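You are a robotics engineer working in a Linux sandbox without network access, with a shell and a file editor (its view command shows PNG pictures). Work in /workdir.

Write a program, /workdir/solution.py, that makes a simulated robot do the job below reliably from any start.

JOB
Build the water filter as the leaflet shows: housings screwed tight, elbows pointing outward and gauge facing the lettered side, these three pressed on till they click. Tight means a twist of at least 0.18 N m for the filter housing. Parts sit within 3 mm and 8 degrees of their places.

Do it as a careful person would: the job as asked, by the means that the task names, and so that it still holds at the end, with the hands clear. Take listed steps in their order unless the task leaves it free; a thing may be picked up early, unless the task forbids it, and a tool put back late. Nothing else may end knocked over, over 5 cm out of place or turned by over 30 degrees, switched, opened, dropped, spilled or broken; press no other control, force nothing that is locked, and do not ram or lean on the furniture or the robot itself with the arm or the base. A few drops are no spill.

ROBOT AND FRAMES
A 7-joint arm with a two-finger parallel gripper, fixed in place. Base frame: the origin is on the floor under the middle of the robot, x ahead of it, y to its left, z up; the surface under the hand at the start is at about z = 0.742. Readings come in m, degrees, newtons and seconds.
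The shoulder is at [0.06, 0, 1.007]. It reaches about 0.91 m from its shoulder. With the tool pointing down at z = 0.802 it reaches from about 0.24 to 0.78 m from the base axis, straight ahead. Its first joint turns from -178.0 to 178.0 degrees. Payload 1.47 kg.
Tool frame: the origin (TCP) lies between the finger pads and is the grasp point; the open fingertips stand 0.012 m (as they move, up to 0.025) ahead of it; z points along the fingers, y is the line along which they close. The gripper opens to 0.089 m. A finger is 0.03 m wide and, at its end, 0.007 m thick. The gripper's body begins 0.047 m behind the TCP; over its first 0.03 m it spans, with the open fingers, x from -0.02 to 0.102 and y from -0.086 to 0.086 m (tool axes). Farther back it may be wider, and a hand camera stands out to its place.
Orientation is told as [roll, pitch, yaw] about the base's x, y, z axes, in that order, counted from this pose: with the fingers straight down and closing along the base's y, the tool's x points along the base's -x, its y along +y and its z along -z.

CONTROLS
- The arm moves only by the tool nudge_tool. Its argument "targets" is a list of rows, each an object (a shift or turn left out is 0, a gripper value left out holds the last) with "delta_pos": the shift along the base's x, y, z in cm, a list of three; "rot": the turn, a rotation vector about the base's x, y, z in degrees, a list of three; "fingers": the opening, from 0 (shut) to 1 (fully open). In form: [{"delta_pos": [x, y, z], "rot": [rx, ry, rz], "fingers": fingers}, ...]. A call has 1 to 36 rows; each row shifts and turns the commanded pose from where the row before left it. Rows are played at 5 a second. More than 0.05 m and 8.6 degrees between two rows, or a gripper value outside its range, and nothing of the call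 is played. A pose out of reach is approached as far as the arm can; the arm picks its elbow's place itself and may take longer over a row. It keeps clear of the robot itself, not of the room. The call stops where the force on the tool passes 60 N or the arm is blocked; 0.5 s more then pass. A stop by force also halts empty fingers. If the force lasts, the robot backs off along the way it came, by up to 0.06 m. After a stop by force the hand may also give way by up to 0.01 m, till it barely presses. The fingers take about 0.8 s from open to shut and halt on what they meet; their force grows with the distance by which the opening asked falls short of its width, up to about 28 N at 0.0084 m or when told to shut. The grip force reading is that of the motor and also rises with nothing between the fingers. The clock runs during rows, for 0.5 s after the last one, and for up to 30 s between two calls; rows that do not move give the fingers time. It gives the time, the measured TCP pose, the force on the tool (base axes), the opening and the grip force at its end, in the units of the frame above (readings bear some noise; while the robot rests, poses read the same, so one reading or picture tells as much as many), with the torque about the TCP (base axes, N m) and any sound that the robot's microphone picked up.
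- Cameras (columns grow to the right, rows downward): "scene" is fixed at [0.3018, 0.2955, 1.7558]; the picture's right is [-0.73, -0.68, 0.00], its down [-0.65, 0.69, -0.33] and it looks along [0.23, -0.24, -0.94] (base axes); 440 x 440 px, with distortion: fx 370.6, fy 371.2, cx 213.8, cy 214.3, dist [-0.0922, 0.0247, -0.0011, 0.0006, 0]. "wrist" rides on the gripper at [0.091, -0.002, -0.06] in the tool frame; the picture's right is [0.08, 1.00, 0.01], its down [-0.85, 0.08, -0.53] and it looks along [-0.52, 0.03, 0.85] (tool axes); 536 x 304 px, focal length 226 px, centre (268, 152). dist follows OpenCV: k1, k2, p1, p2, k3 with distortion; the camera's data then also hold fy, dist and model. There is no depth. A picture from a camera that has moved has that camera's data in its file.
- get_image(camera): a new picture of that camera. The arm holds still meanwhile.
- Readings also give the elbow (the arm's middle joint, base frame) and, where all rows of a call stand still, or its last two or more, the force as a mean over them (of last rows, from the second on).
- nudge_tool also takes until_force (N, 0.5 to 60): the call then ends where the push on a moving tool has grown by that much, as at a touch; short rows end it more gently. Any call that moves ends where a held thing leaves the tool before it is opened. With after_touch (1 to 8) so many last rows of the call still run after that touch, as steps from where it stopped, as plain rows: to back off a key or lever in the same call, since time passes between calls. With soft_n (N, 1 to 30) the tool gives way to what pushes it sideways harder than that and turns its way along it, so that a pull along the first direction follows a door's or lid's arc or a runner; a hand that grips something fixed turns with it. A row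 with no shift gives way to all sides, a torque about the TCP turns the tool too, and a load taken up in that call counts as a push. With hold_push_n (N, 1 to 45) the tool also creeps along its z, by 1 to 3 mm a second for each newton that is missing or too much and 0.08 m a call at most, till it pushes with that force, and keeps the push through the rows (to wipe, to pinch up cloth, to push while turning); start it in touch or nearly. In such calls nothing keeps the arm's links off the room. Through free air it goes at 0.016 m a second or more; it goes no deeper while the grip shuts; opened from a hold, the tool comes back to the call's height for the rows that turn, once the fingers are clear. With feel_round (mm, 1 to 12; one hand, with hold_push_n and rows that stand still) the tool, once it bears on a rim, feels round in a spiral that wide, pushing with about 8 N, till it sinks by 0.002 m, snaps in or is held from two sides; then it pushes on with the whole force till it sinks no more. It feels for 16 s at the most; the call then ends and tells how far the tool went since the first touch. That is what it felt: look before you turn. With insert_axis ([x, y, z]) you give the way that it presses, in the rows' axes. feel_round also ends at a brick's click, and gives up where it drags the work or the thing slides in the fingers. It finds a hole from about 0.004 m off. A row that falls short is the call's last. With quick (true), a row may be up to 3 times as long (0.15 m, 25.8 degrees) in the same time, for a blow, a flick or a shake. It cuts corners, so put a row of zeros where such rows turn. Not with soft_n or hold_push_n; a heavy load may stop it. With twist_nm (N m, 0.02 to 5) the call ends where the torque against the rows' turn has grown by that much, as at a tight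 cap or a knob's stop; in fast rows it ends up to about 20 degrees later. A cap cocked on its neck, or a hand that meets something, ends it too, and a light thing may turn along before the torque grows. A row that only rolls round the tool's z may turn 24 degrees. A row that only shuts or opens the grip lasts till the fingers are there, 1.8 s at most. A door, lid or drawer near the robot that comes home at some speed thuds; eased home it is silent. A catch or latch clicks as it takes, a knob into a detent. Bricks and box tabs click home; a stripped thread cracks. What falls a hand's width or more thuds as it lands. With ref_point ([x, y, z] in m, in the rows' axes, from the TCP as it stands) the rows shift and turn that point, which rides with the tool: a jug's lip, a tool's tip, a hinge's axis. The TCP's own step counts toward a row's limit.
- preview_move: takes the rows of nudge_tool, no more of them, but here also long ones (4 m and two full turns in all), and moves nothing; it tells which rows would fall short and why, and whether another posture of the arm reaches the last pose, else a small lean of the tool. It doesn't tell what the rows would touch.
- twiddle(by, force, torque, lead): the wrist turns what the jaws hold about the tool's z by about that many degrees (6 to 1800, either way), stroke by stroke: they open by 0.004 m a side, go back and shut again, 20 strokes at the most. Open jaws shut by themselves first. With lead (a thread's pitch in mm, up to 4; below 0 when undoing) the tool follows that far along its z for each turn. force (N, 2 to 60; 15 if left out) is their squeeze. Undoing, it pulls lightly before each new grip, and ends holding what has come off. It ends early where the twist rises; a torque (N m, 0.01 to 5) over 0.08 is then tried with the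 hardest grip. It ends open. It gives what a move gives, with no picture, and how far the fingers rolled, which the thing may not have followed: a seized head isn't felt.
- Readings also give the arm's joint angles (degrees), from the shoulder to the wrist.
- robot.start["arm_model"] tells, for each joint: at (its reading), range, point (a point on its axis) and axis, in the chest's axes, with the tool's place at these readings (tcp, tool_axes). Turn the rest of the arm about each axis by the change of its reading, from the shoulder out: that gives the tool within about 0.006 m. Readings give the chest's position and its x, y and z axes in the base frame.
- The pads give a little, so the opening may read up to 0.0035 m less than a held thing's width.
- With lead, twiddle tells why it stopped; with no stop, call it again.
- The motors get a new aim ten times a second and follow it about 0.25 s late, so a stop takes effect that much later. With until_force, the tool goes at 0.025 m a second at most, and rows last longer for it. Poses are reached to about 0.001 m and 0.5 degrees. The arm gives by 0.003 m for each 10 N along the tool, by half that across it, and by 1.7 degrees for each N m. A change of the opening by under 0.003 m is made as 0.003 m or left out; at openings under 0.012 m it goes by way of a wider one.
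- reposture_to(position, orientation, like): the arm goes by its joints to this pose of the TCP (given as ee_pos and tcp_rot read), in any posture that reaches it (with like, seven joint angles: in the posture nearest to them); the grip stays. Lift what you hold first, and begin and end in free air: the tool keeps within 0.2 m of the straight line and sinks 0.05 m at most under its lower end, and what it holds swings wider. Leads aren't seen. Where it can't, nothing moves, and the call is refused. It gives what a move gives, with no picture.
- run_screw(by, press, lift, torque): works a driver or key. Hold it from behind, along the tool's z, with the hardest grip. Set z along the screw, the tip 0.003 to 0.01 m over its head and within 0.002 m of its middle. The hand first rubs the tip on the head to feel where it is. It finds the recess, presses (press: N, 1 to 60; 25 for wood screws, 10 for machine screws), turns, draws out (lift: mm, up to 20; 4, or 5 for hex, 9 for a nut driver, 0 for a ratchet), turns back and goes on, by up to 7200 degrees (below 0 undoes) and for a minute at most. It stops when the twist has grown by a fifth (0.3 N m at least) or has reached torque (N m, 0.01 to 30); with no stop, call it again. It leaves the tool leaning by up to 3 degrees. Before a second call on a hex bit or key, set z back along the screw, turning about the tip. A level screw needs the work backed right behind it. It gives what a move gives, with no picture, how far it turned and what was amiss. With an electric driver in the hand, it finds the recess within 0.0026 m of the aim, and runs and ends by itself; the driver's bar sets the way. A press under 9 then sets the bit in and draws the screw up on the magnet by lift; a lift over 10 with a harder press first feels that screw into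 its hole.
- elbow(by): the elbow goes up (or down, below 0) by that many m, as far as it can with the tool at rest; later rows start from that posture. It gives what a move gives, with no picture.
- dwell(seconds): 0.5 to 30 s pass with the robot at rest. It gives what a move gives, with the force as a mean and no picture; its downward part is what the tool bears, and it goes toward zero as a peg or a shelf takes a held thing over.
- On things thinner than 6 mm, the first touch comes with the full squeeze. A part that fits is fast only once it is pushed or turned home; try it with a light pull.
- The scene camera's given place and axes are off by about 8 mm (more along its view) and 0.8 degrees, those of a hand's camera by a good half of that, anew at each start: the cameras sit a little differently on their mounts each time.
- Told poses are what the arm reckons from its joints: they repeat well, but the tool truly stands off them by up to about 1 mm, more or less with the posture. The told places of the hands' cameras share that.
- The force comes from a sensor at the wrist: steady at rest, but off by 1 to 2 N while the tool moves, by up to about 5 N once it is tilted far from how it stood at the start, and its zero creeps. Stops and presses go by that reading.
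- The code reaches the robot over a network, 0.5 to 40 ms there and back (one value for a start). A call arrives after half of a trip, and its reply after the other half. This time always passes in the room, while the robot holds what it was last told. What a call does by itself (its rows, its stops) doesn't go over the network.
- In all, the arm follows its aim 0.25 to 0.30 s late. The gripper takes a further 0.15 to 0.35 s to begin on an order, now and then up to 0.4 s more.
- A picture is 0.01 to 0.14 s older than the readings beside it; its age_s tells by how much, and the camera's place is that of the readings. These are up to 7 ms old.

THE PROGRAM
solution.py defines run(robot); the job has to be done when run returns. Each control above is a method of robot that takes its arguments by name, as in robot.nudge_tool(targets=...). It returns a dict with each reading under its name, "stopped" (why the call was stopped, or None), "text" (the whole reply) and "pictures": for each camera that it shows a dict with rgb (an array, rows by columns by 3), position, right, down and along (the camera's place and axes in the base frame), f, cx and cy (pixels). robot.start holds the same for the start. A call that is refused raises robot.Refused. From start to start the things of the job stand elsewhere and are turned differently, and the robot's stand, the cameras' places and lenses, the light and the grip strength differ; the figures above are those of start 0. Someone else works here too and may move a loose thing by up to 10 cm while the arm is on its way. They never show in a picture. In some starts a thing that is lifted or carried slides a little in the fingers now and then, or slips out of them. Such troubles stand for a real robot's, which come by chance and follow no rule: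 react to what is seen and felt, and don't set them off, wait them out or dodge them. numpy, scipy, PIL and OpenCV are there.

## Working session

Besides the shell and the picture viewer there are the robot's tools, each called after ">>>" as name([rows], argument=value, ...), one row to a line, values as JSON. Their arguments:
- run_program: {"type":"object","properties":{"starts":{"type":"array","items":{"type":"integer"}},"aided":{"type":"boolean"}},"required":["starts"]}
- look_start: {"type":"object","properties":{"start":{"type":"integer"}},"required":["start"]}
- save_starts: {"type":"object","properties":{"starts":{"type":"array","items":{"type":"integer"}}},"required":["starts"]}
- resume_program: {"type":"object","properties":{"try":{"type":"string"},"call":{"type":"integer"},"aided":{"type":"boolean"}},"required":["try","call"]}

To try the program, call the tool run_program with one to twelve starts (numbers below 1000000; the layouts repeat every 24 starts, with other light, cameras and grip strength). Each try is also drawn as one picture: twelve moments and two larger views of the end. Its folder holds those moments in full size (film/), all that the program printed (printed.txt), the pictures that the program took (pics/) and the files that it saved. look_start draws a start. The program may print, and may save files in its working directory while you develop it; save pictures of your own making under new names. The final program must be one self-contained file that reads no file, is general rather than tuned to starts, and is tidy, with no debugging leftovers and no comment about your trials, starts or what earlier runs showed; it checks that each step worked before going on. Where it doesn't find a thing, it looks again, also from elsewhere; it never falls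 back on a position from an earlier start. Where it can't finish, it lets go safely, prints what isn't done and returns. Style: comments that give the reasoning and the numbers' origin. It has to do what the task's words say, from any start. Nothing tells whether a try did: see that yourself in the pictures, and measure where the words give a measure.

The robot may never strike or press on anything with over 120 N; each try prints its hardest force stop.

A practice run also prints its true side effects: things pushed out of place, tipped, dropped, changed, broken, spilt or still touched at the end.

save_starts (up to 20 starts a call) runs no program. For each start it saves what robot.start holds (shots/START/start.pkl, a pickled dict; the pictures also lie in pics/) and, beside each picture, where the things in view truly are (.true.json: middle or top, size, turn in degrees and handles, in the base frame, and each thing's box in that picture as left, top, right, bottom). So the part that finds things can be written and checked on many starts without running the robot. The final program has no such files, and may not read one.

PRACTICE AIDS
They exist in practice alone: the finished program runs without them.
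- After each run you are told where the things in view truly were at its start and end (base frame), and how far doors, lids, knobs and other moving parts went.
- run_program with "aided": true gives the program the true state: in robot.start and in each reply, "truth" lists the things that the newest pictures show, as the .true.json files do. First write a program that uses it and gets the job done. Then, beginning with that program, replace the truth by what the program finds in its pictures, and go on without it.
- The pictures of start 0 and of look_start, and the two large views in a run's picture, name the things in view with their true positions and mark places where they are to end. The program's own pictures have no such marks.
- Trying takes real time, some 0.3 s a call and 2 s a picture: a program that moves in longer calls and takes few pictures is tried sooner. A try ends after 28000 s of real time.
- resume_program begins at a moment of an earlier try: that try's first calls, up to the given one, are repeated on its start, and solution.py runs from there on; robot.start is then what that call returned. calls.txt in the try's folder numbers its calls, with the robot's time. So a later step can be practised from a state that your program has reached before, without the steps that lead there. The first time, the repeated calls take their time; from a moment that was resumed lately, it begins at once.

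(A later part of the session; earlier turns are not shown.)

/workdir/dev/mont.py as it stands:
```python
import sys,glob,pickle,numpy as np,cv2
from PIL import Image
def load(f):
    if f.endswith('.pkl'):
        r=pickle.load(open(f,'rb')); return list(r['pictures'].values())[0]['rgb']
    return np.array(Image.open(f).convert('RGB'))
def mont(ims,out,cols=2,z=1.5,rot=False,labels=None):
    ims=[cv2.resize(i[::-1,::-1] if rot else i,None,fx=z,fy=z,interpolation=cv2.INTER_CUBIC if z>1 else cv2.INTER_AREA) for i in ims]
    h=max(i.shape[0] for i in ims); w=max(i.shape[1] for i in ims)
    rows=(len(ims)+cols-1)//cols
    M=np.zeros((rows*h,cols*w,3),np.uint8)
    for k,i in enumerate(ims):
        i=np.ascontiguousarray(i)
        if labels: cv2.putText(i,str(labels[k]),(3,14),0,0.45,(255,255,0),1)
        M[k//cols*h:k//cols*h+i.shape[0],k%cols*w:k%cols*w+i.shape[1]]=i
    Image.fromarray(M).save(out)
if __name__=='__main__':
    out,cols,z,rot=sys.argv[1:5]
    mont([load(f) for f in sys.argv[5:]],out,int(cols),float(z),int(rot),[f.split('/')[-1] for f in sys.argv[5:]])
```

```bash
cd /workdir && cat src/c_vision.py
```

```text
# ------------------------------------------------------------------ vision

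# Hue range (degrees) and least saturation of each paint, after white balance.
PAINTS = {'red': (-32, 30, 0.35), 'green': (100, 175, 0.22), 'blue': (195, 245, 0.33),
          'orange': (5, 45, 0.4), 'brass': (20, 60, 0.35)}
# The step in log brightness (for cream: in yellowness) that is a full edge.
STEPS = {'black': -0.4, 'hole': -0.35, 'dark': -0.12,
         'white': 0.2, 'pale': 0.15, 'bevel': 0.15, 'cream': 0.1}
# What a step the other way counts for.
REVERSED = {'white': 0.5, 'pale': 1, 'bevel': 1}


def ramp(value, middle, width):
    return np.clip(0.5 + (value - middle) / width, 0, 1)


def sample(image, pixels, way=cv2.INTER_LINEAR):
    """An image's values at an array of pixels of two or three dimensions."""
    pixels = np.clip(pixels, -9, 9999).astype(np.float32)
    if pixels.ndim == 2:
        return ndimage.map_coordinates(image, pixels.T[::-1], order=1, mode='nearest')
    return cv2.remap(image, pixels, None, way, borderMode=cv2.BORDER_REPLICATE)


class View:
    """A picture of the hand camera, with the hand's state at that time."""

    def __init__(self, picture, tool, opening, mount):
        self.told = pose(picture['position'], np.stack(
            [picture[k] for k in ('right', 'down', 'along')], 1))
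        self.camera = self.told @ mount
        self.focal = picture['f']
        self.centre = np.array([picture['cx'], picture['cy']]) - 0.5
        self.tool, self.opening = tool, opening
        self.rgb = picture['rgb'].astype(np.float32)
        # Table, trays and head are grey or white and fill most of any view.
        some = self.rgb[::4, ::4].reshape(-1, 3)
        some = some[(some.min(1) > 0.6 * some.max(1)) & (some.min(1) > 40)
                    & (some.max(1) < 245)]
        if len(some):
            self.rgb /= np.median(some / some.mean(1, keepdims=True), 0)
        self.soft = cv2.GaussianBlur(self.rgb, (0, 0), 0.6)
        self.hue = cv2.cvtColor(self.soft, cv2.COLOR_RGB2HSV)[..., 0]
        self.least, self.most = self.soft.min(2), self.soft.max(2)
        # The 10 keeps the grain in dark places from passing for colour.
        self.saturation = (self.most - self.least) / (self.most + 10)
        self.tints = {}

    @property
    def eye(self):
        return self.camera[:3, 3]

    def project(self, points):
        p = (points - self.eye) @ self.camera[:3, :3]
        return self.centre + self.focal * p[..., :2] / np.maximum(p[..., 2:], 1e-4)

    def sees(self, points):
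        """Which points are in the picture and not behind a finger."""
        pixels = self.project(points)
        free = ((pixels > 2) & (pixels < np.array(self.hue.shape[::-1]) - 3)).all(-1)
        start = (self.eye - self.tool[:3, 3]) @ self.tool[:3, :3]
        way = (points - self.eye) @ self.tool[:3, :3] + 1e-9
        for box in finger_boxes(self.opening):
            ends = (np.sort(box, 0) + [[-0.6 * MM], [0.6 * MM]] - start)[:, None] / way
            free &= ends.min(0).max(1) > np.minimum(ends.max(0).min(1), 1)
        return free

    def tint(self, colour):
        """An image that rises by about 1 on entering the given colour."""
        if colour not in self.tints:
            if colour in PAINTS:
                first, last, weak = PAINTS[colour]
                off = abs(wrap(self.hue - (first + last) / 2))
                # In the hand's shadow a paint keeps only half of that saturation.
                image = (ramp(off, (last - first) / 2, -10)
                         * np.maximum(3 * self.saturation / weak - 0.5, 0))
            elif colour == 'cream':
                image = np.log(self.soft + 10) @ [0.5, 0.5, -1] / STEPS[colour]
            else:
                light = self.most if colour in ('black', 'hole') else self.least
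                image = np.log(light + 10) / STEPS[colour]
            self.tints[colour] = image.astype(np.float32)
        return self.tints[colour]

    def patches(self, colour, distance):
        """A mask of where a part of this colour may be."""
        tint = self.tint(colour)
        if colour in PAINTS:
            return tint > 2.2
        # The unpainted colours only count against what lies some 25 mm around.
        size = int(0.05 * self.focal / distance)
        ground = cv2.morphologyEx(tint, cv2.MORPH_OPEN, np.ones((size, size)))
        return ndimage.binary_opening((tint - ground > 1.2) & (self.saturation < 0.3),
                                      iterations=max(1, size // 16))

    def contrast(self, colours, inner, outer):
        """0 to 1: how well each pair of pixels straddles an edge of its colour."""
        out = np.zeros(inner.shape[:-1])
        for index in np.unique(colours):
            rows, colour = colours == index, COLOURS[index]
            tint = self.tint(colour)
            # Shade alone can halve a paint's saturation; that is not an edge.
            factor = 1.6 if colour in PAINTS else 1
            step = sample(tint, inner[rows]) - factor * sample(tint, outer[rows])
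            out[rows] = np.clip(step, 0, 1) + REVERSED.get(colour, 0) * np.clip(-step, 0, 1)
            if colour in ('black', 'white', 'pale', 'bevel'):
                out[rows] *= ramp(sample(self.saturation, inner[rows]), 0.35, -0.2)
        return out

    def outline(self, shape, frame):
        """The visible outline of a shape at `frame` (which includes its scale):
        own points, pixels, outward image normals and colours."""
        points, out, colours = shape.outline(apply(np.linalg.inv(frame), self.eye))
        keep = self.sees(apply(frame, points))
        points, out = points[keep], out[keep]
        pixels = self.project(apply(frame, points))
        along = np.cross(out, points - apply(np.linalg.inv(frame), self.eye))
        along = unit(self.project(apply(frame, points + 0.1 * unit(along))) - pixels)
        normals = self.project(apply(frame, points + 0.1 * out)) - pixels
        normals -= along * (normals * along).sum(1, keepdims=True)
        return points, pixels, unit(normals), colours[keep]

    def find_edges(self, shape, frame, reach):
        """Pair the outline with the picture's edges up to `reach` pixels off:
        own points, edge pixels, normals and weights."""
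        points, pixels, normals, colours = self.outline(shape, frame)
        if not len(points):
            return points, pixels, normals, np.zeros(0)
        steps = np.arange(-reach - 2, reach + 2.01, 0.2)
        across = normals[:, None]
        line = pixels[:, None] + steps[:, None] * across
        slope = np.linalg.norm(ndimage.gaussian_filter1d(
            sample(self.rgb, line, cv2.INTER_CUBIC), 3, axis=1, order=1), axis=2) / 0.2
        peak = ((slope >= np.roll(slope, 1, 1)) & (slope > np.roll(slope, -1, 1))
                & (abs(steps) <= reach))
        weight = (peak * slope / (slope + 10)
                  * self.contrast(colours, line - 1.5 * across, line + 1.5 * across))
        # Where a bevel shows its edge depends on the light, by about 1 mm.
        weight[colours == COLOURS.index('bevel')] *= 0.05
        best = np.arange(len(points)), (weight * np.exp(-0.5 * (steps / reach) ** 2)).argmax(1)
        return points, line[best], normals, weight[best]


def tally(shape, frame, size, views, shifts=np.zeros((1, 3)), margin=0.0):
    """How much of a shape's outline the pictures bear out, for each shift, and
    how much there is. `margin` (m) widens the test for a coarse search."""
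    total, count = np.zeros(len(shifts)), 0
    for view in views:
        points, _, normals, colours = view.outline(shape, scaled(frame, size))
        if not len(points):
            continue
        pixels = view.project(apply(scaled(frame, size), points)[:, None] + shifts)
        distance = np.linalg.norm(frame[:3, 3] - view.eye)
        across = max(1.5, max(margin, 1.3 * MM) * view.focal / distance) * normals[:, None]
        # Shaded white proves little, as any edge will do for it.
        weight = np.where(colours >= COLOURS.index('pale'), 0.4, 1.0)
        total += weight @ view.contrast(colours, pixels - across, pixels + across)
        count += weight.sum()
    return total, count


def agreement(*arguments, **options):
    """The tally as a share; a few points in sight are not enough for a high one."""
    total, count = tally(*arguments, **options)
    return total / max(count, 15)


def fit(shape, frame, size, views, slack, about=None, reach=5.0):
    """Move a shape onto its edges in the pictures; gives pose and agreement.
    slack is how far it is expected to be off: three shifts (mm) and three
    turns (degrees) in the frame `about`, by default base axes at its origin."""
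    about = pose(frame[:3, 3]) if about is None else about
    local = np.linalg.inv(about) @ frame

    def moved(x):
        x = x * slack
        return about @ pose(x[:3] * MM, spin(x[3:])) @ local

    def misses(x, pairs):
        at = scaled(moved(x), size)
        return np.concatenate([((view.project(apply(at, points)) - edges) * normals).sum(1)
                               for view, (points, edges, normals, _) in zip(views, pairs)])

    x = np.zeros(6)
    for span in np.geomspace(reach, 1.5, 6):
        pairs = [view.find_edges(shape, scaled(moved(x), size), span) for view in views]
        strength = np.concatenate([pair[3] for pair in pairs])
        miss = misses(x, pairs)
        slopes = np.stack([misses(x + 0.01 * e, pairs) - miss for e in np.eye(6)], 1) / 0.01
        step = np.zeros(6)
        for tolerance in span * np.array([1, 0.5, 0.3, 0.3]):
            weighted = slopes.T * strength / (1 + ((miss + slopes @ step) / tolerance) ** 2)
            step = -np.linalg.solve(weighted @ slopes + np.eye(6), weighted @ miss + x)
        x += step
    return moved(x), agreement(shape, moved(x), size, views)[0]


def refit(shape, frame, size, views, slack, about=None):
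    """As fit, for a shape that may be too far off for its edges to catch:
    shifts of up to three times the slack are tried first, and so are turns."""
    about = pose(frame[:3, 3]) if about is None else about

    def ladder(slacks, step):
        rungs = [step * np.arange(-n, n + 1) for n in 3 * np.array(slacks) // step]
        return np.array(list(itertools.product(*rungs))) @ about[:3, :3].T

    shifts, pivot, guesses = ladder(slack[:3], 2) * MM, about[:3, 3], []
    for vector in ladder(slack[3:], 7):
        turned = pose(pivot, spin(vector)) @ shifted(frame, -pivot)
        scores = agreement(shape, turned, size, views, shifts, 1.5 * MM)
        guesses.append((scores.max(), shifted(turned, shifts[scores.argmax()])))
    near = fit(shape, frame, size, views, slack, about)
    far = fit(shape, max(guesses, key=lambda g: g[0])[1], size, views, slack, about)
    return far if far[1] > near[1] + 0.1 else near


def right_way_round(kind, frame, size, views):
    """A part's pose or its twin. They differ in what one of them shows and the
    other does not, such as the dial's face; each such edge speaks for its
    pose if it is there and against it if it is not."""
    if kind.twin is None:
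        return frame

    def evidence(candidate):
        total, count = tally(kind.shape, candidate, size, views)
        return total[0] - 0.45 * count

    twin = frame @ pose(kind.twin[:3, 3] * size, kind.twin[:3, :3])
    return twin if evidence(twin) > evidence(frame) + 3 else frame


def nearest(views, point):
    """The three views that see a point best."""
    return sorted(views, key=lambda v: np.linalg.norm(v.eye - point) - v.sees(point[None])[0])[:3]


def rings_spigot(view, seat):
    """Whether a washer's red lies round a spigot's foot and leaves its top bare."""
    red = view.tint('red')
    ring, spigot = circle(11, 8.5, 24), np.outer(np.arange(14, 25), UP)
    around, across = (np.mean(sample(red, view.project(apply(seat, points))) > 1.2)
                      for points in (ring, spigot))
    return around > 0.6 and across < 0.2      # the spigot hides a quarter of the ring


def resting(kind, axes, size):
    """The pose of a part that lies turned by `axes` on the plane z = 0."""
    return pose(-UP * size * (kind.shape.hull @ axes[2]).min(), axes)


def apart(found):
    """Of (agreement, pose) pairs those that no better one overlaps, the best first."""
    best = []
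    for score, frame in sorted(found, key=lambda f: -f[0]):
        if all(gap(frame, other) > 0.022 for _, other in best):
            best.append((score, frame))
    return best


def search(kind, size, views, spots, rests):
    """All places among `spots` (points of the ground) where a part may rest in
    one of the given ways, as (agreement, pose), the best first."""
    guesses = []
    for axes, (colour, key) in itertools.product(rests, kind.keys):
        rest = resting(kind, axes, size)
        key = apply(scaled(rest, size), key)
        points = spots + key[2] * UP
        votes, seen = np.zeros(len(points)), np.zeros(len(points))
        for view in views:
            mask = view.patches(colour, 1.2 * (view.eye[2] - points[0, 2]))
            visible = view.sees(points)
            votes += visible * sample(mask.astype(np.float32), view.project(points))
            seen += visible
        points = points[votes > np.maximum(0.5, 0.55 * seen)]
        # Within a 3 cm cell a part shows the same outline, only shifted.
        cells = np.floor(points[:, :2] / 0.03) @ [1, 1000]
        turns = [0] if kind.side is None and abs(axes[2, 2]) > 0.9 else range(0, 360, 15)
        for cell in np.unique(cells):
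            group = points[cells == cell]
            middle = group.mean(0)
            near = nearest(views, middle)
            for yaw in turns:
                frame = pose(middle, turn('z', yaw)) @ shifted(rest, -key)
                scores = agreement(kind.shape, frame, size, near, group - middle, 2.5 * MM)
                guesses.append((scores.max(), shifted(frame, group[scores.argmax()] - middle),
                                near))
    found, tried = [], []
    for score, frame, near in sorted(guesses, key=lambda g: -g[0]):
        if score > 0.3 and len(tried) < 20 and sum(gap(frame, t) < 0.02 for t in tried) < 4:
            tried.append(frame)
            rock = 0 if lean(frame) < 10 else 5     # a lying part is not quite level
            frame, score = fit(kind.shape, frame, size, near, (5, 5, 1, rock, rock, 15))
            found.append((score, right_way_round(kind, frame, size, near)))
    return apart(found)


def dot_places(view, height):
    """Round marks of a dot's size on a white ground, in the plane at `height`."""
    step = 1.25 * MM
    line = np.arange(-0.35, 0.35, step)
    grid = np.stack(np.broadcast_arrays(view.eye[0] + line[:, None],
                                        view.eye[1] + line, height), -1)
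    plan = sample(view.tint('dark'), view.project(grid))
    steps = []
    for a in np.arange(12) * np.pi / 6:
        ring = [np.roll(plan, np.round(r * MM / step * np.array([np.cos(a), np.sin(a)]))
                        .astype(int), (0, 1)) for r in (6, 7.5, 11.5)]
        steps.append(np.clip(np.maximum(ring[0], ring[1]) - ring[2], -3, 3))
    # Darker than the ground in every direction, and evenly so.
    roundness = cv2.GaussianBlur(np.min(steps, 0) + np.mean(steps, 0), (0, 0), 1)
    peaks = (roundness == ndimage.maximum_filter(roundness, 13)) & (roundness > 1)
    return grid[peaks][np.argsort(-roundness[peaks])[:16]]


def find_head(view, shape, height):
    """The head in one picture, from any two dots: (agreement, pose, size)."""
    guesses = []
    for a, b in itertools.permutations(dot_places(view, height), 2):
        for first, second in itertools.combinations(DOTS, 2):
            size = np.linalg.norm(b - a) / (second - first)[0]
            if 0.82 * MM < size < 1.2 * MM:
                frame = pose(a, turn('z', bearing(b - a))) @ pose(-size * first)
                guesses.append((agreement(shape, frame, size, [view], margin=2 * MM)[0],
                                frame, size))
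    found = [(0.0, None, None)]
    for _, frame, size in sorted(guesses, key=lambda g: -g[0])[:4]:
        frame, score = fit(shape, frame, size, [view], (5, 5, 5, 0.7, 0.7, 3), reach=4)
        found.append((score, frame, size))
    return max(found, key=lambda f: f[0])


def calibrate(sightings, top):
    """The camera's true seat on the hand, and the head's pose and size, from
    (view, pose, size) sightings of the head from several sides and the
    height at which its top face was felt."""
    pairs = [view.find_edges(HEAD, scaled(frame, size), 1.5)
             for view, frame, size in sightings]
    _, first, first_size = sightings[-1]

    def unpack(x):
        return (pose(x[:3] * MM, spin(x[3:6])),
                pose(first[:3, 3] + x[6:9] * MM, turn('z', bearing(first[:3, 0]) + x[9])),
                first_size * (1 + x[10] / 100))

    def misses(x):
        mount, head, size = unpack(x)
        # The seat is off by some 5 mm and 0.5 degrees, each told pose by 0.3 mm
        # (weighted up, since the errors along an edge are not independent).
        out = [x[:3] / 5, x[3:6] / 0.5, np.repeat([*x[11:], (head[2, 3] - top) / MM], 16)]
        for (view, _, _), (points, edges, normals, weight), error in zip(
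                sightings, pairs, x[11:].reshape(-1, 3)):
            view.camera = view.told @ mount
            pixels = view.project(apply(scaled(head, size), points) + error * MM)
            out.append(((pixels - edges) * normals).sum(1) * np.sqrt(weight))
        return np.concatenate(out)

    x = least_squares(misses, np.zeros(11 + 3 * len(sightings))).x
    return unpack(least_squares(misses, x, loss='soft_l1', f_scale=0.5).x)


def shade(views, shape, frame, points, colour):
    """The median pixel over those of a shape's points where `colour` shows."""
    pixels = []
    for view in views:
        first = shape.colour_at(apply(np.linalg.inv(frame), view.eye), points)
        bare = apply(frame, points[first == COLOURS.index(colour)])
        columns, rows = view.project(bare[view.sees(bare)]).round().astype(int).T
        pixels.append(view.soft[rows, columns])
    return np.median(np.vstack(pixels), 0)


def colour_names(shades):
    """Of three shades the darkest is black; orange holds less blue than cream."""
    black = np.argmin(np.max(shades, 1))
    orange = min((i for i in range(3) if i != black), key=lambda i: shades[i][2] / shades[i][0])
    return [{black: 'black', orange: 'orange'}.get(i, 'cream') for i in range(3)]


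def find_tray(views, inside):
    """The corners of the tray around a point at its rim's height. Going
    outward, each side is a straight step from the dark rim to the table."""
    out = np.arange(0.04, 0.3, 2 * MM)
    fan = np.stack(np.broadcast_arrays(out[:, None], np.linspace(-0.08, 0.08, 11), 0), -1)
    sides = []
    for yaw in range(360):
        points = apply(pose(inside, turn('z', yaw)), fan)
        steps = []
        for view in views:
            light = sample(view.tint('pale'), view.project(points))
            seen = view.sees(points.reshape(-1, 3)).reshape(light.shape)
            # From outside, the rim's outer wall would pass for more rim.
            seen[out < (view.eye - inside) @ turn('z', yaw)[:, 0] - 0.03] = False
            steps.append(np.clip(light[2:] - light[:-2], -4, 4) * seen[2:] * seen[:-2])
        profile = np.percentile(np.sum(steps, 0), 35, axis=1)
        # The first strong step counts; the head's edge may follow it.
        first = np.argmax(profile > 0.45 * profile.max())
        peak = first + profile[first:first + 3].argmax()
        sides.append((profile[peak], out[1 + peak]))
    strength, distance = np.reshape(sides, (4, 90, 2)).T
    yaw = strength.sum(1).argmax()
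    a, b, c, d = distance[yaw]
    return apply(pose(inside, turn('z', yaw)), [[a, b, 0], [-c, b, 0], [-c, -d, 0], [a, -d, 0]])
```

```bash
cd /workdir && cat src/d_arm.py src/e_bench.py
```

```text
# --------------------------------------------------------------------- arm

SHOULDER = np.array([0.06, 0.0, 1.007])
STIFFNESS = 1900.0      # N/m: what the arm and its servos give under a push from below
STILL = [{}, {}]        # rows that let the arm settle and give a mean force


def leftward(tool):
    """The level direction across the arm when its elbow is up."""
    return unit(np.cross(UP, tool[:3, 3] - 0.247 * tool[:3, 2] - SHOULDER))


def wrist_at(tool):
    """By the arm model the wrist lies 0.247 m behind the TCP and 0.076 m inward."""
    return tool[:3, 3] - 0.247 * tool[:3, 2] + 0.076 * unit(np.cross(leftward(tool), tool[:3, 2]))


def wrist_points(tool, depth):
    """The wrist's underside. It is 0.055 m thick around its middle, and its
    bracket stands out 0.1 m: sideways while the elbow is up, else downward too."""
    return wrist_at(tool) + np.vstack([circle(r, -depth, 20) for r in (0.02, 0.06, 0.1)])


def wrist_angle(tool):
    """The last joint's angle when the elbow is straight up."""
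    return wrap(bearing(tool[:3, 3] - SHOULDER) - heading_of(tool))


def row(shift=(0, 0, 0), rotation=(0, 0, 0)):
    return {'delta_pos': [100 * float(s) for s in shift], 'rot': [float(r) for r in rotation]}


def rows_along(poses, step=0.035):
    rows = []
    for a, b in zip(poses, poses[1:]):
        shift, rotation = (b - a)[:3, 3], turn_between(a, b)
        count = int(max(np.linalg.norm(shift) / step, np.linalg.norm(rotation) / 8.4)) + 1
        rows += [row(shift / count, rotation / count)] * count
    return rows


class Arm:
    """The robot's controls and its latest readings."""

    def __init__(self, robot):
        self.robot, self.state = robot, robot.start
        # Rows move the commanded pose. The measured one scatters about it by
        # 0.4 mm, so moves are planned from a copy of the commanded one.
        self.aim = self.tool
        self.asked, self.clicks, self.knocks = self.opening, 0, 0

    @property
    def tool(self):
        return pose(self.state['ee_pos'], turn('xyz', self.state['tcp_rot']) @ hand_axes(180))

    @property
    def opening(self):
        return self.state['gripper_width']

    @property
    def holds(self):
        """Whether something keeps the fingers from the opening asked of them."""
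        return self.opening > self.asked + MM

    @property
    def force(self):
        return np.array(self.state.get('mean force', self.state['contact_force']))

    @property
    def twist(self):
        return self.state['ft_torque'][2]

    @property
    def joints(self):
        return self.state['joint angles']

    @property
    def swing(self):
        return abs((self.state['elbow'] - SHOULDER) @ leftward(self.tool))

    def play(self, rows, **options):
        """Play any number of rows; gives the reason for a stop, if any."""
        for first in range(0, len(rows), 36):
            try:
                self.state = self.robot.nudge_tool(targets=rows[first:first + 36], **options)
            except self.robot.Refused as refusal:
                raise Trouble(f'a move was refused ({refusal})') from refusal
            self.clicks += any(word in str(self.state.get('heard')) for word in ('snap', 'click'))
            if self.state['stopped']:
                self.aim = self.tool
                if 'left the tool' in self.state['stopped']:
                    raise Trouble('a part slipped out of the fingers')
                return self.state['stopped']
        for done in rows:
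            self.aim = pose(self.aim[:3, 3] + np.divide(done.get('delta_pos', 0), 100),
                            spin(done.get('rot', (0, 0, 0))) @ self.aim[:3, :3])
        return None

    def follow(self, poses, step=0.035):
        """Move through free air; after a stop, back off along the way."""
        way = [self.aim, *poses]
        stopped = self.play(rows_along(way, step) + STILL)
        if stopped:
            self.knocks += 1
            passed = np.argmin([np.linalg.norm(each - self.tool) for each in poses])
            self.play(rows_along([self.aim, *way[passed::-1][:4]], step) + STILL)
            raise Trouble(f'a move was stopped ({stopped})')
        # Let the copy drift toward the readings, lest errors add up.
        miss, twist = (self.tool - self.aim)[:3, 3], turn_between(self.aim, self.tool)
        share = 0.35 if np.linalg.norm(miss) < 1.5 * MM and np.linalg.norm(twist) < 1 else 1
        self.aim = pose(self.aim[:3, 3] + share * miss, spin(share * twist) @ self.aim[:3, :3])
        if np.linalg.norm(miss) > 0.015:
            raise Trouble('a pose is out of reach')

    def go(self, goal):
        """A short and gentle move."""
        self.follow([goal], step=0.012)

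    def rise(self, height):
        self.go(shifted(self.aim, height * UP))

    def lower(self, goal, limit=3.5, step=2 * MM):
        """Go toward a pose until something is touched; tells whether it was.
        A stop takes 0.3 s, so 2 mm a row add about 5 N to the limit."""
        return bool(self.play(rows_along([self.aim, goal], step), until_force=limit))

    def fingers(self, opening):
        self.asked = float(np.clip(opening, 0, WIDEST))
        self.play([{'fingers': self.asked / WIDEST}] + STILL)

    def sweep(self, goal):
        """Poses on the straight way to a goal, with the hand turning the way
        round that the last joint allows. It stops at 175 degrees, and the
        swing of the elbow makes up for some more."""
        start = self.aim
        first = self.joints[6] + wrap(wrist_angle(start) - self.joints[6])
        last = first + wrap(wrist_angle(goal) - first)
        if abs(last) > 188:
            last = wrap(last)
        yaw = bearing(goal[:3, 3] - SHOULDER) - bearing(start[:3, 3] - SHOULDER) + first - last
        rest = turn_between(start, pose(axes=turn('z', -yaw)) @ goal)
        count = int(max(gap(start, goal) / 0.025, (abs(yaw) + np.linalg.norm(rest)) / 8)) + 1
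        return [pose(start[:3, 3] + t * (goal - start)[:3, 3],
                     turn('z', t * yaw) @ spin(t * rest) @ start[:3, :3])
                for t in np.linspace(0, 1, count + 1)]

    def raise_elbow(self):
        """The elbow keeps any sideways swing that it has taken on. Near the last
        joint's end that swing is needed; elsewhere it is undone."""
        if self.swing > 0.05 and abs(wrist_angle(self.tool)) < 150:
            with contextlib.suppress(self.robot.Refused):
                self.state = self.robot.elbow(by=0.3)
                self.aim = self.tool

    def unwind(self):
        """Take on the plain posture with the elbow up; this needs free air."""
        if self.swing > 0.05 or abs(self.joints[2]) > 30:
            like = [bearing(self.tool[:3, 3] - SHOULDER), 0, 0, 110, 0, 70, wrist_angle(self.tool)]
            with contextlib.suppress(self.robot.Refused):
                self.state = self.robot.reposture_to(
                    position=self.state['ee_pos'], orientation=self.state['tcp_rot'],
                    like=[float(angle) for angle in like])
                self.aim = self.tool


class Press:
    """A push straight down, from a hand that just touches.

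    The bending arm turns half of a plain push into a sideways one, which
    would drag the loose head. So the push is built up in steps that cancel
    the sideways force, and it is taken back along the same line."""

    def __init__(self, arm):
        arm.play(STILL)
        self.arm, self.zero = arm, arm.force
        self.travel, self.clicks = np.zeros(3), arm.clicks
        # Measured: 0.38 mm toward the shoulder for each mm down pushes straight.
        self.slant = 0.38 * unit((SHOULDER - arm.tool[:3, 3]) * [1, 1, 0])

    def __enter__(self):
        return self

    def __exit__(self, *_):
        self.arm.play([row(-self.travel / 6)] * 6 + STILL)

    @property
    def force(self):
        return self.arm.force - self.zero

    def build_up(self, newtons):
        """Push until the force is reached or something clicks."""
        for _ in range(25):
            if self.arm.clicks > self.clicks or self.force[2] > newtons - 1:
                return
            down = min(2.5 * MM, (newtons - self.force[2]) / STIFFNESS)
            aside = np.clip(0.2 * MM * self.force * [1, 1, 0], -1.5 * MM, 1.5 * MM)
            shift = down * (self.slant - UP) + aside
            self.travel += shift
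            if self.arm.play([row(shift)] + STILL + STILL):
                return


# ------------------------------------------------------------------- bench

@dataclass(eq=False)
class Part:
    kind: Kind
    pose: np.ndarray            # where it was last known to be
    seat: np.ndarray = None     # its seat on the head, while it is there
    fast: bool = False          # screwed or clicked on: lifting it would lift the head
    lost: bool = False          # it has fallen, or was not where it was thought to be

    @property
    def stands(self):
        return lean(self.pose) < 15


class Relief:
    """The heights of what stands on the table, on a grid."""

    STEP, CORNER, CELLS = 2.5 * MM, np.array([0.1, -0.8]), (360, 640)

    def __init__(self, table):
        self.height = np.full(self.CELLS, table, np.float32)
        self.widened = {}

    def cells(self, points):
        cells = np.round((points[:, :2] - self.CORNER) / self.STEP)
        return np.clip(cells, 0, np.subtract(self.CELLS, 1)).astype(np.int32)

    def points(self):
        places = self.CORNER + self.STEP * np.indices(self.CELLS).reshape(2, -1).T
        return np.c_[places, self.height.ravel()]

    def add(self, points):
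        """Fill the points' convex hull up to the highest of them."""
        mask = np.zeros(self.CELLS, np.uint8)
        cv2.fillConvexPoly(mask, cv2.convexHull(self.cells(points)[:, ::-1].copy()), 1)
        np.maximum(self.height, points[:, 2].max(), out=self.height, where=mask > 0)

    def under(self, points, margin=0.0):
        """The greatest height within `margin` of each point."""
        if margin not in self.widened:
            width = 2 * round(margin / self.STEP) + 1
            self.widened[margin] = cv2.dilate(
                self.height, cv2.getStructuringElement(cv2.MORPH_ELLIPSE, (width, width)))
        return self.widened[margin][tuple(self.cells(points).T)]

    def shortfall(self, points, margin):
        """How far the points have to rise to be clear."""
        return (self.under(points, margin) - points[:, 2]).max()

    def room(self, points):
        """The level distance by which the points are clear, in coarse steps."""
        return next((margin for margin in (0.04, 0.02, 0.01, 0.005, 0.0025)
                     if self.shortfall(points, margin) < 0), 0)


class Bench:
    """What is known of the table: the head, the trays and the parts."""

    def __init__(self, head, size):
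        self.head, self.size = head, size
        self.table = head[2, 3] - HEAD_HEIGHT * size
        self.trays, self.parts = [], []
        self.bumps = []         # places where a finger has met something unseen

    def on_head(self, seat):
        """The pose of a seat, which is given in the head's millimetres."""
        return self.head @ pose(seat[:3, 3] * self.size, seat[:3, :3])

    def levelled(self, frame):
        """A pose of the head, set flat on the table."""
        return pose((*frame[:2, 3], self.head[2, 3]), turn('z', bearing(frame[:3, 0])))

    def move_head(self, frame):
        self.head = self.levelled(frame)
        for part in self.parts:
            if part.seat is not None:
                part.pose = self.on_head(part.seat)

    def hull(self, part):
        return apply(scaled(part.pose, self.size), part.kind.shape.hull)

    def neighbours(self, frame, reach, but=None):
        """The parts near a frame, as (shape, pose in that frame's millimetres)."""
        back = np.linalg.inv(scaled(frame, self.size))
        return [(part.kind.shape, back @ scaled(part.pose, self.size)) for part in self.parts
                if part is not but and not part.lost and gap(part.pose, frame) < reach]

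    def seen_head(self):
        """The head's shape, less what the parts hide."""
        return HEAD.covered_by(self.neighbours(self.head, 0.18))

    def seen(self, part):
        """A part's shape, less what the head and other parts hide."""
        head = np.linalg.inv(scaled(part.pose, self.size)) @ scaled(self.head, self.size)
        others = self.neighbours(part.pose, 0.12, part)
        return part.kind.shape.covered_by([(FITTINGS, head), *others])

    def ground(self):
        """The relief of all that a part can rest on."""
        relief = Relief(self.table)
        for corners in self.trays:
            relief.add(corners - (TRAY_RIM - TRAY_FLOOR) * UP)
        relief.add(apply(scaled(self.head, self.size), CORNERS))
        return relief

    def on_tray(self, frame):
        return abs(self.ground().under(frame[None, :3, 3])[0] - self.table - TRAY_FLOOR) < MM

    def spots(self):
        """The free places on and around the trays and the head. While a tray is
        still unknown, it may be anywhere."""
        if len(self.trays) < 2:
            spots = Relief(self.table + TRAY_FLOOR).points()
            spots = spots[(abs(spots - self.head[:3, 3]) < (0.3, 0.55, 1)).all(1)]
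        else:
            spots, corners = self.ground().points(), np.vstack(self.trays)
            around = abs(spots - corners.mean(0)) < np.ptp(corners, axis=0) / 2 + (0.1, 0.06, 1)
            spots = spots[around.all(1) & (self.behind(spots) < 0)]
        taken = Relief(0.0)
        for part in self.parts:
            if not part.lost:
                taken.add(self.hull(part))
        return spots[taken.under(spots) == 0]

    def relief(self, without=None):
        """The relief of all that the hand has to keep clear of."""
        relief, head = self.ground(), scaled(self.head, self.size)
        for corners in self.trays:
            for a, b, c in zip(np.roll(corners, 1, 0), corners, np.roll(corners, -1, 0)):
                # The rim is 6 mm thick, and its bends cut off the corners.
                inward, onward = unit(a - b), unit(c - b)
                relief.add(np.array([b, c, c + 0.006 * inward, b + 0.006 * inward]))
                relief.add(np.array([b, b + 0.024 * inward, b + 0.024 * onward]))
        for piece in FITTINGS.solids:
            relief.add(apply(head, Shape([piece]).hull))
        for points in self.bumps:
            relief.add(points)
        for part in self.parts:
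            if part is not without:
                for piece in part.kind.shape.solids:
                    relief.add(apply(scaled(part.pose, self.size), Shape([piece]).hull))
        return relief

    def overhang(self, points):
        """How far points reach into where the wall may be. The table's right
        end stands against it, at least 15 mm past the tray."""
        return max(0.0, np.vstack(self.trays)[:, 1].min() - 0.015 - points[:, 1].min())

    def behind(self, points):
        """How far points reach into where the leaflet may be. It stands at least
        2 cm behind the trays' far corners and leans back by 1 in 4 or more."""
        a, b = (corners[corners[:, 0].argmax()] for corners in self.trays)
        back = unit(np.cross(a - b, UP)) * np.sign(a[1] - b[1])
        return (points - a) @ (back - UP / 4) - 0.02

    def cost(self, tool, opening, relief):
        """How awkward a pose of the hand is."""
        if strain(tool) > AWKWARD:
            return np.inf
        points = apply(tool, hand_points(round(opening, 3)))
        room = relief.room(np.vstack([points, wrist_points(tool, 0.06)]))
        beyond = self.overhang(points) + max(0.0, self.behind(points).max()) / 3
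        return strain(tool) + beyond / MM + (0.012 / room if room else np.inf)


# ---------------------------------------------------------------- planning

AWKWARD = 12        # the greatest cost that is tried
PLAY = 0.014        # by how much the fingers open wider than what they take
TILTS = (0, 8, -8, 16, -16, 24, -28)    # farther down, the camera would meet the table
FLATTEST = 62       # the tilt past which the wrist would meet the table

# The tool's pose in the part's frame, the part's width between the pads, and
# the way in which the part is to rest when it is put down again.
Grip = namedtuple('Grip', 'tool width rest')


def strain(tool):
    """What a pose costs in reach, in lean and in turning of the wrist. The arm is
    straight with the wrist 0.648 m from the shoulder. A hand that is laid over
    has to be far out and point away from the robot, or the elbow swings down."""
    reach = np.linalg.norm(wrist_at(shifted(tool, 0.05 * UP)) - SHOULDER)
    least, easy_turn = (0.16, 140) if lean(tool) > 140 else (0.29, 15)
    if not least < reach < 0.636:
        return np.inf
    return (max(0.0, reach - 0.6, least + 0.05 - reach) / 0.01 + min(2.0, (180 - lean(tool)) / 15)
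            + (wrist_angle(tool) / easy_turn) ** 2)


def cheapest(options, cost):
    """The option of least cost, or None if all are too awkward."""
    costs = [cost(option) for option in options]
    return options[np.argmin(costs)] if min(costs, default=np.inf) < AWKWARD else None


def grip_at(kind, size, tips, axes, rest):
    """The grip with the fingertips at `tips`, centred on what is between the pads."""
    x, y, z = ((size * kind.shape.hull - tips) @ axes).T
    across = y[(abs(x) < HALF_FINGER) & (z > -0.025) & (z < 0.002)]
    width, middle = np.ptp(across), (across.min() + across.max()) / 2
    return Grip(pose(tips + axes @ [0, middle, -tip_reach(width)], axes), width, rest)


def standing_grips(kind, size, sides, tilts):
    """Grips on a standing part, with the camera toward its bearings `sides`."""
    grips = []
    # A low part can be taken off centre, which keeps the fingers off a tray's rim.
    offsets = (0, 7 * MM, -7 * MM) if kind.tips < 5 else (0,)
    for side, tilt, offset in itertools.product(sides, tilts, offsets):
        # A tilted finger's lower corner is the one at the fingertips' height.
        height = kind.tips * size + HALF_FINGER * abs(np.sin(np.radians(tilt)))
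        if kind.height * size - height + offset * np.tan(np.radians(tilt)) > 4.5 * MM:
            tips = turn('z', side) @ [offset, 0, height]
            grips.append(grip_at(kind, size, tips, hand_axes(side, tilt), UPRIGHT))
    return grips


def lying_grips(kind, size, axes, righting):
    """Grips across the axis of a part that does not stand. One that is
    `righting` has the camera toward the part's top, since only the camera's
    side of the hand can be raised far. It gains a quarter turn at the most."""
    down, fallen = -axes[2], lean(axes)
    waist = kind.waist * size * UP
    height = (size * kind.shape.hull @ down).max() - waist @ down
    ways = [(side, fallen) for side in (range(0, 360, 30) if fallen > 150 else [bearing(down)])]
    if not righting:
        ways.append((bearing(down) + 180, -fallen))
    tilts = [tilt for tilt in TILTS if not righting or min(fallen, 90) + tilt <= FLATTEST]
    grips = []
    for (side, angle), tilt, deepest in itertools.product(ways, tilts, (0.012, 0.005)):
        depth = min(deepest, height - 1.5 * MM - HALF_FINGER * abs(np.sin(np.radians(tilt))))
        raised = turn('y', 90) @ turn('z', -side) if fallen > 150 else UPRIGHT
        grips.append(grip_at(kind, size, waist + depth * down, hand_axes(side, angle + tilt),
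                             raised if righting else axes))
    return grips


def useful_grips(kind, size, axes):
    """Grips that mount a standing part, or that raise a fallen one."""
    if lean(axes) > 15:
        return lying_grips(kind, size, axes, righting=True)
    if kind.side is None:
        return standing_grips(kind, size, range(0, 360, 10), (0, 8, -8, 16, 24))
    # Leaning toward the camera keeps the wrist off the housings.
    return standing_grips(kind, size, [kind.side], (-8, -16))


def other_grips(kind, size, axes):
    """Grips that only serve to put a part somewhere better."""
    if lean(axes) > 15:
        return lying_grips(kind, size, axes, righting=False)
    sides = range(0, 360, 10 if kind.side is None else 90)
    return standing_grips(kind, size, sides, (*TILTS, 36))


def plan_grip(bench, part, grips, over=None):
    """The best of the grips or None; with it, the hand has to reach `over` too."""
    relief = bench.relief(without=part)

    def cost(grip):
        tips = apply(grip.tool, tip_reach(grip.width) * UP)
        off_centre = np.linalg.norm(tips[:2]) / 0.01 if part.kind.tips < 5 else 0
        then = 0 if over is None else strain(facing(part.kind, over, grip) @ grip.tool)
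        return bench.cost(part.pose @ grip.tool, grip.width + PLAY, relief) + off_centre + then / 2

    return cheapest(grips(part.kind, bench.size, part.pose[:3, :3]), cost)


def facing(kind, seat, grip):
    """A round part's seat is turned so that the camera is behind the head,
    which leaves the last joint in the middle of its range."""
    return yawed(seat, 90 - heading_of(grip.tool)) if kind.side is None else seat


def plan_parking(bench, part, grip):
    """Where on a tray to put a held part so that it is easy to take again, or None."""
    kind, relief = part.kind, bench.relief(without=part)
    rest, floor = resting(kind, grip.rest, bench.size), bench.table + TRAY_FLOOR
    then = useful_grips(kind, bench.size, grip.rest)[0]
    if kind.side is None and lean(rest) < 15:
        then = standing_grips(kind, bench.size, [heading_of(grip.tool)], [0])[0]
    spots = relief.points().reshape(*Relief.CELLS, 3)[::10, ::10].reshape(-1, 3)
    spots = spots[(abs(spots[:, 2] - floor) < MM) & (relief.under(spots, 0.02) < floor + MM)]
    # A finger's corner may stand out under a part that is laid over.
    raised = max(0.0, MM - apply(rest @ grip.tool, hand_points(round(grip.width, 3)))[:, 2].min())

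    def cost(place):
        room = relief.room(apply(scaled(place, bench.size), kind.shape.hull) + MM * UP)
        if not room:
            return np.inf
        return (bench.cost(shifted(place @ grip.tool, raised * UP), grip.width + PLAY, relief)
                + bench.cost(place @ then.tool, then.width + PLAY, relief)
                + 0.02 / room + gap(place, part.pose) / 0.1) / 3

    return cheapest([pose(spot, turn('z', yaw)) @ rest
                     for spot in spots for yaw in range(0, 360, 15)], cost)


def plan_dragging(bench, part, opening):
    """The pose that puts one fingertip on a hemmed-in part, and the shift that
    draws the part into the open."""
    relief, hull = bench.relief(without=part), bench.hull(part)
    top = np.array([*(hull.min(0) + hull.max(0))[:2] / 2, hull[:, 2].max()])
    # Rubber clings to the tray as it does to the pad, so the finger's corner
    # is hooked into the washer's hole.
    tilt, corner = (25, -HALF_FINGER) if part.kind is WASHER else (0, 0)
    tip = pose((-corner, -opening / 2 - 0.0035, -tip_reach(opening)))
    tool = cheapest([pose(top, hand_axes(heading, tilt)) @ tip for heading in range(0, 360, 10)],
                    lambda tool: bench.cost(shifted(tool, 3 * MM * UP), opening, relief))
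    low = np.ptp(hull[:, 2]) < np.ptp(hull[:, :2], axis=0).max() or lean(part.pose) > 45
    if tool is None or not low:     # a tall part would tip over
        raise Trouble(f'there is no room to take the {part.kind.name}')
    free = ndimage.distance_transform_edt(relief.height < hull[:, 2].min() + 3 * MM)
    shift = max(circle(0.03, 0, 16), key=lambda shift: np.minimum(
        free[tuple(relief.cells(top + np.outer([0.3, 0.6, 1], shift)).T)], 24).sum()
        - 50 * np.linalg.norm(top + shift - bench.head[:3, 3]))
    return tool, shift
```

```bash
cd /workdir && cat dev/t13.py && cat dev/util.py && cat dev/inject.py && cat dev/debug.py && cat dev/build.sh
```

```text
# ortho mosaic of a run's overview with trays and the candidates of a kind:  t13.py KIND RUN[:firstview]...
from util import *
kind=KINDS[sys.argv[1]]; ims=[]
for r in sys.argv[2:]:
    r,_,f=r.partition(':'); V=load_run(r); f=int(f or 9); v=V[min(f+8,len(V)-1)]; W=[view_of(dict(x,mount=v['mount'])) for x in V[f:f+8]]
    b=bench_of(v)
    for p in b.parts: p.lost=p.kind is kind
    F=search(kind,b.size,W,b.spots(),[UPRIGHT])
    k=1.4e-3; X,Y=np.meshgrid(np.arange(.8,.25,-k),np.arange(.6,-.55,-k),indexing='ij'); G=np.stack([X,Y,0*X+b.table+TRAY_RIM],-1)
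    D=np.array([np.linalg.norm(G-w.eye,axis=-1)+~w.sees(G.reshape(-1,3)).reshape(X.shape) for w in W]).argmin(0)
    im=np.zeros(G.shape,np.uint8)
    for i,w in enumerate(W): im[D==i]=np.clip(sample(w.rgb,w.project(G)),0,255)[D==i]
    px=lambda p:(int((.6-p[1])/k),int((.8-p[0])/k))
    for t in b.trays: cv2.polylines(im,[np.array([px(p) for p in t])],True,(0,255,0))
    for s,P in F[:7]: cv2.circle(im,px(P[:3,3]),8,(255,0,255)); cv2.putText(im,'%d'%(100*s),px(P[:3,3]+[0,-.012,0]),0,.4,(255,0,255))
    ims.append(im)
Image.fromarray(np.vstack(ims)).save('/workdir/tmp/m.png')
import sys,pickle,glob,time,os
sys.path.insert(0,'/workdir/dev')
os.environ['OMP_NUM_THREADS']='1'; os.environ['OPENBLAS_NUM_THREADS']='1'
from mont import mont
for f in sorted(glob.glob('/workdir/src/*.py')): exec(compile(open(f).read(),f,'exec'))
np.set_printoptions(precision=2,suppress=True,linewidth=170)
KINDS={k.name:k for k in [WASHER,CAP,HOUSING,GAUGE,INLET,OUTLET,*CARTRIDGES.values()]}
def crop(view,items,W=240,H=240,pad=14):
    uv=np.vstack([view.outline(s,f)[1] for s,f in items]) if items else np.zeros((0,2))
    box=uv if len(uv) and pad is not None else np.array([[0,0],[536,304.]]); pad=pad or 0
    c=(box.min(0)+box.max(0))/2; k=min(W/(np.ptp(box[:,0])+pad),H/(np.ptp(box[:,1])+pad))
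    A=np.array([[-k,0,W/2+k*c[0]],[0,-k,H/2+k*c[1]]]); im=cv2.warpAffine(np.clip(view.rgb,0,255).astype(np.uint8),A,(W,H),flags=cv2.INTER_CUBIC)
    for q in uv@A[:,:2].T+A[:,2]: cv2.circle(im,tuple(np.round(q).astype(int).tolist()),1,(255,0,255),-1)
    return im
def true_pose(t,size):
    yaw=t['yaw']+(180 if 'inlet' in t['name'] else -90 if 'gauge' in t['name'] else 0)
    P=pose([*t['centre'][:2],t['foot_top_z'][0]],turn('z',yaw))
    if 'elbow' in t['name']: P=P@pose([-4.8*size,0,0])
    if 'head' in t['name']: P=P@pose([0,-23.2*size,HEAD_HEIGHT*size])
    return P
def err(P,Q): return np.r_[(P-Q)[:3,3]*1e3,wrap(bearing(P[:3,0])-bearing(Q[:3,0]))].round(1)
from PIL import Image
def load_run(d):
    d=glob.glob(f'/workdir/runs/{d}')[-1]; V=pickle.load(open(d+'/views.pkl','rb'))['views']
    F=sorted(glob.glob(d+'/pics/*wrist*.png'),key=lambda f:(int(f.split('/')[-1].split('_')[0]),f))[-len(V):]
    assert len(F)==len(V),(len(F),len(V))
    for v,f in zip(V,F): v['file']=f
    return V
def view_of(v):
    return View(dict(v['pic'],rgb=np.array(Image.open(v['file']).convert('RGB'))),v['tool'],v['w'],v['mount'])
def bench_of(v):
    b=Bench(v['head'],v['size']); b.trays=v['trays']
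    for n,P,s in v['parts']: p=Part(KINDS[n],P.copy()); p.seat=s; b.parts.append(p)
    return b
def zoom(w,shape,F,box,k,gain=1):
    x0,y0,x1,y1=box; A=np.array([[-k,0,k*x1],[0,-k,k*y1]],float)
    im=cv2.warpAffine(np.clip(w.rgb*gain,0,255).astype(np.uint8),A,(int(k*(x1-x0)),int(k*(y1-y0))),flags=cv2.INTER_CUBIC)
    pts,e,n,wt=w.find_edges(shape,F,3)
    for q in w.project(apply(F,pts))@A[:,:2].T+A[:,2]: cv2.circle(im,tuple(np.round(q).astype(int).tolist()),1,(255,0,255),-1)
    for q in (e@A[:,:2].T+A[:,2])[wt>.1]: cv2.circle(im,tuple(np.round(q).astype(int).tolist()),1,(0,255,0),-1)
    return im


# ======================= practice only: lay parts over on their tray, to exercise the recovery
_rng = np.random.default_rng(); _left = {'seat washer': 0, 'cartridge': 1, 'end cap': 1, 'filter housing': 1, 'inlet elbow': 1, 'outlet elbow': 1, 'pressure gauge': 1}
_put_on = Builder.put_on
def _drop(self, seat, offsets):
    part = self.held; key = next(k for k in _left if k in part.kind.name)
    if not _left[key]: return _put_on(self, seat, offsets)
    _left[key] -= 1; b = self.bench; relief = b.relief(without=part)
    free = ndimage.distance_transform_edt(abs(relief.height - b.table - TRAY_FLOOR) < MM).ravel(); P = relief.points()
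    ok = (np.hypot(P[:, 0], P[:, 1]) > 0.55) & (P[:, 1] * (self.origin - b.head)[1, 3] > 0); free = free * ok
    spot = _rng.choice(P[free > 0.6 * free.max()]); tilt = 85 if part.kind in (CAP, WASHER) else 42
    T = pose(spot, hand_axes(bearing(spot - SHOULDER) + _rng.uniform(-1, 1) * (5 if tilt > 50 else 30), tilt)); Q = T @ np.linalg.inv(self.grip.tool)
    H = apply(scaled(Q, b.size), part.kind.shape.hull); T = shifted(T, (spot[2] - H[:, 2].min() + (0.11 if tilt > 50 else 0.02)) * UP)
    T = shifted(T, max(0, 0.01 + relief.shortfall(apply(T, hand_points(0.089)), 0.005)) * UP)
    self.travel(T); log('   INJECT', part.kind.name, self.arm.robot.n)
    self.arm.fingers(0.089); self.arm.rise(0.08); self.arm.play(STILL * 5)
    raise Trouble('x')
Builder.put_on = _drop
def print(*a, _p=print):
    if not str(a[0]).startswith('Trying'): _p(*a)


# ======================= development recorder (not part of the final file)
import pickle, time, traceback
np.set_printoptions(precision=1, suppress=True, linewidth=200)
_L = []; _V = []; _S = {}
def log(*a): _L.append(' '.join(str(x) for x in a))
def _true(t, size):
    yaw = t['yaw'] + (180 if 'inlet' in t['name'] else -90 if 'gauge' in t['name'] else 0)
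    P = pose([*t['centre'][:2], t['foot_top_z'][0]], turn('z', yaw))
    if 'elbow' in t['name']: P = P @ pose([-4.8 * size, 0, 0])
    if 'head' in t['name']: P = P @ pose([0, -23.2 * size, HEAD_HEIGHT * size])
    return P
def _err(name, P, size):
    T = [t for t in _S.get('truth') or [] if t['name'] == name]
    if not T: return ''
    t = min(T, key=lambda t: np.linalg.norm((_true(t, size) - P)[:3, 3])); Q = _true(t, size)
    yaw = wrap(bearing(P[:3, 0]) - bearing(Q[:3, 0])) if any(w in name for w in ('head', 'elbow', 'gauge')) else 0
    return f" ERR {np.r_[(P - Q)[:3, 3] * 1e3, yaw]} tilt {t['tilt']}/{lean(P):.1f}"
class _Rec:
    def __init__(s, r): s.r = r; s.start = r.start; s.Refused = r.Refused; s.n = 0
    def __getattr__(s, name):
        def f(**k):
            s.n += 1
            try: r = getattr(s.r, name)(**k)
            except s.Refused as e: log('    #', s.n, name, 'REFUSED', e); raise
            if name == 'get_image': _S['truth'] = r.get('truth'); _S['pic'] = list(r['pictures'].values())[0]; _S['n'] = s.n
            elif 'ee_pos' in r:
                o = {a: b for a, b in k.items() if a not in ('targets', 'position', 'orientation', 'like')}
                ex = [l[:150] for l in r['text'].split('\n') if not l.startswith(('t:', 'ee_pos', 'tcp_rot', 'contact_force:', 'ft_torque:', 'gripper_w', 'grip_force', 'joint', 'elbow', 'chest', 'mean', 'truth'))]
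                log('    #', s.n, f"t{r['t']}", name[:3], len(k.get('targets', [])), o or '', r['ee_pos'], r['tcp_rot'], 'F', r.get('mean force', r['contact_force']), 'T', r['ft_torque'], 'w', r['gripper_width'], r['grip_force'], 'q3,7', r['joint angles'][2], r['joint angles'][6], ex or '')
            if 'elbow' in r: _S['low'] = min(_S.get('low', (9, 0)), (r['elbow'][2], s.n)); _S['q3'] = max(_S.get('q3', 0), abs(r['joint angles'][2])); _S['twist'] = max(_S.get('twist', 0) * (r['gripper_width'] < 0.043), r['ft_torque'][2])
            B = _S.get('builder')
            if B and B.held and r.get('truth'):
                tool = pose(r['ee_pos'], turn('xyz', r['tcp_rot']) @ hand_axes(180)) if 'ee_pos' in r else B.arm.tool
                T = [t for t in r['truth'] if t['name'] == B.held.kind.name]
                if T:
                    t = min(T, key=lambda t: np.linalg.norm(tool[:3, 3] - t['centre'])); c = apply(np.linalg.inv(tool), t['centre']) * 1e3
                    if _S.get('inhand') is not None and np.linalg.norm(c - _S['inhand']) > 2.2: log('   TRUE SLIDE call', s.n, name, c - _S['inhand'], 'tilt', t['tilt'], 'yaw', t['yaw'])
                    _S['inhand'] = c
            else: _S['inhand'] = None
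            return r
        return f
def _hook(cls, name):
    f = getattr(cls, name)
    def g(self, *a, **k):
        _S['builder'] = self; b = self.bench; part = next((x for x in a if isinstance(x, Part)), self.held); grip = self.grip
        before = part.pose.copy() if part else None; head = b.head.copy() if b else None
        if not name.startswith(('track', 'look', 'check', 'height')): log('>' if name == 'mount_part' else ' ', name, part.kind.name if part else a[0].name if a and isinstance(a[0], Kind) else '', f'(call {self.arm.robot.n})')
        if name == 'take': T = part.pose @ a[1].tool; log('   grip', 'heading %.0f tilt %.0f w %.1f' % (heading_of(T), np.degrees(np.arcsin(T[2, 0])), a[1].width * 1e3), 'tips', apply(a[1].tool, tip_reach(a[1].width) * UP) * 1e3)
        if name == 'mount_part': _S.setdefault('states', {})[self.arm.robot.n] = (self.mount, b.head, b.size, b.trays, [(p.kind.name, p.pose.copy(), p.seat) for p in b.parts])
        t0 = time.process_time()
        try: r = f(self, *a, **k)
        except Trouble as e:
            if not hasattr(e, 'seen'): e.seen = 1; log('  !!', name, f'v{len(_V) - 1}', 'call', self.arm.robot.n, 'score %.2f' % _S.get('score', 0), e)
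            raise
        b = self.bench; v = f'v{len(_V) - 1}'; sc = '%.2f' % _S.get('score', 0)
        if name == 'look':
            _V.append(dict(pic=_S['pic'], truth=_S['truth'], n=_S['n'], tool=r.tool, w=r.opening, mount=self.mount, head=head, size=b and b.size, trays=b and b.trays,
                           parts=b and [(p.kind.name, p.pose.copy(), p.seat) for p in b.parts], lost=b and [p.lost for p in b.parts], held=self.held and b.parts.index(self.held), grip=self.held and tuple(self.grip)))
        elif name == 'track_head': log('   head', v, sc, 'moved', np.r_[(b.head - head)[:2, 3] * 1e3, turn_between(head, b.head)[2]], _err('filter head', b.head, b.size))
        elif name == 'track_load': log('   load', v, part.kind.name, sc, 'slid', (r[0] - part.pose)[:3, 3] * 1e3, _err(part.kind.name, part.pose, b.size))
        elif name == 'track_loose': log('   loose', v, part.kind.name, sc, 'moved', (part.pose - before)[:3, 3] * 1e3, _err(part.kind.name, part.pose, b.size))
        elif name == 'height_over_seat': log('   seat', v, part.kind.name, sc, 'height', r if r is None else round(r, 1), _err(part.kind.name, part.pose, b.size))
        elif name == 'measure_head': log('   mount', self.mount[:3, 3] * 1e3, turn_between(np.eye(4), self.mount), 'size %.4f' % (b.size * 1e3), _err('filter head', b.head, b.size))
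        elif name == 'find': log('   found', a[0].name, _S.pop('scores'), 'cpu %.0f' % (time.process_time() - t0), [(f[:3, 3] * 1e3).round().tolist() + [round(lean(f))] for f in r])
        elif name == 'find_parts':
            _S['truth'] = self.arm.robot.start.get('truth')
            for p in b.parts: log('   found', p.kind.name, p.pose[:3, 3] * 1e3, _err(p.kind.name, p.pose, b.size))
            log('   trays', [np.linalg.norm(t[1:3] - t[:2], axis=1) * 1e3 for t in b.trays])
        elif name == 'tighten': log('   tight', r, 'twist %.2f' % _S.get('twist', 0))
        return r
    setattr(cls, name, g)
for _c in (Scout, Handler, Builder):
    for _n in [n for n in vars(_c) if not n.startswith('_') and callable(getattr(_c, n)) and n not in ('travel', 'hover')]: _hook(_c, _n)
_search = search
def search(*a, **k):
    r = _search(*a, **k); _S.setdefault('scores', []).append([round(float(s), 2) for s, _ in r[:5]]); return r
_refit = refit
def refit(*a, **k):
    r = _refit(*a, **k); _S['score'] = r[1]; return r
_run = run
def run(robot):
    t0 = time.process_time(); rec = _Rec(robot)
    try: _run(rec)
    except Exception: print(traceback.format_exc()[-700:]); log(traceback.format_exc())
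    log('END calls', rec.n, 'pictures', len(_V), 'cpu', round(time.process_time() - t0), 'lowest elbow', _S.get('low'), 'q3', _S.get('q3'))
    open('log.txt', 'w').write('\n'.join(_L) + '\n')
    for v in _V: v['pic'] = {k: x for k, x in v['pic'].items() if k != 'rgb'}
    pickle.dump(dict(views=_V, states=_S.get('states')), open('views.pkl', 'wb'))
#!/bin/sh
cd /workdir; cat src/*.py > solution.py; for f in "$@"; do cat dev/$f.py >> solution.py; done; python -c "import solution"
```

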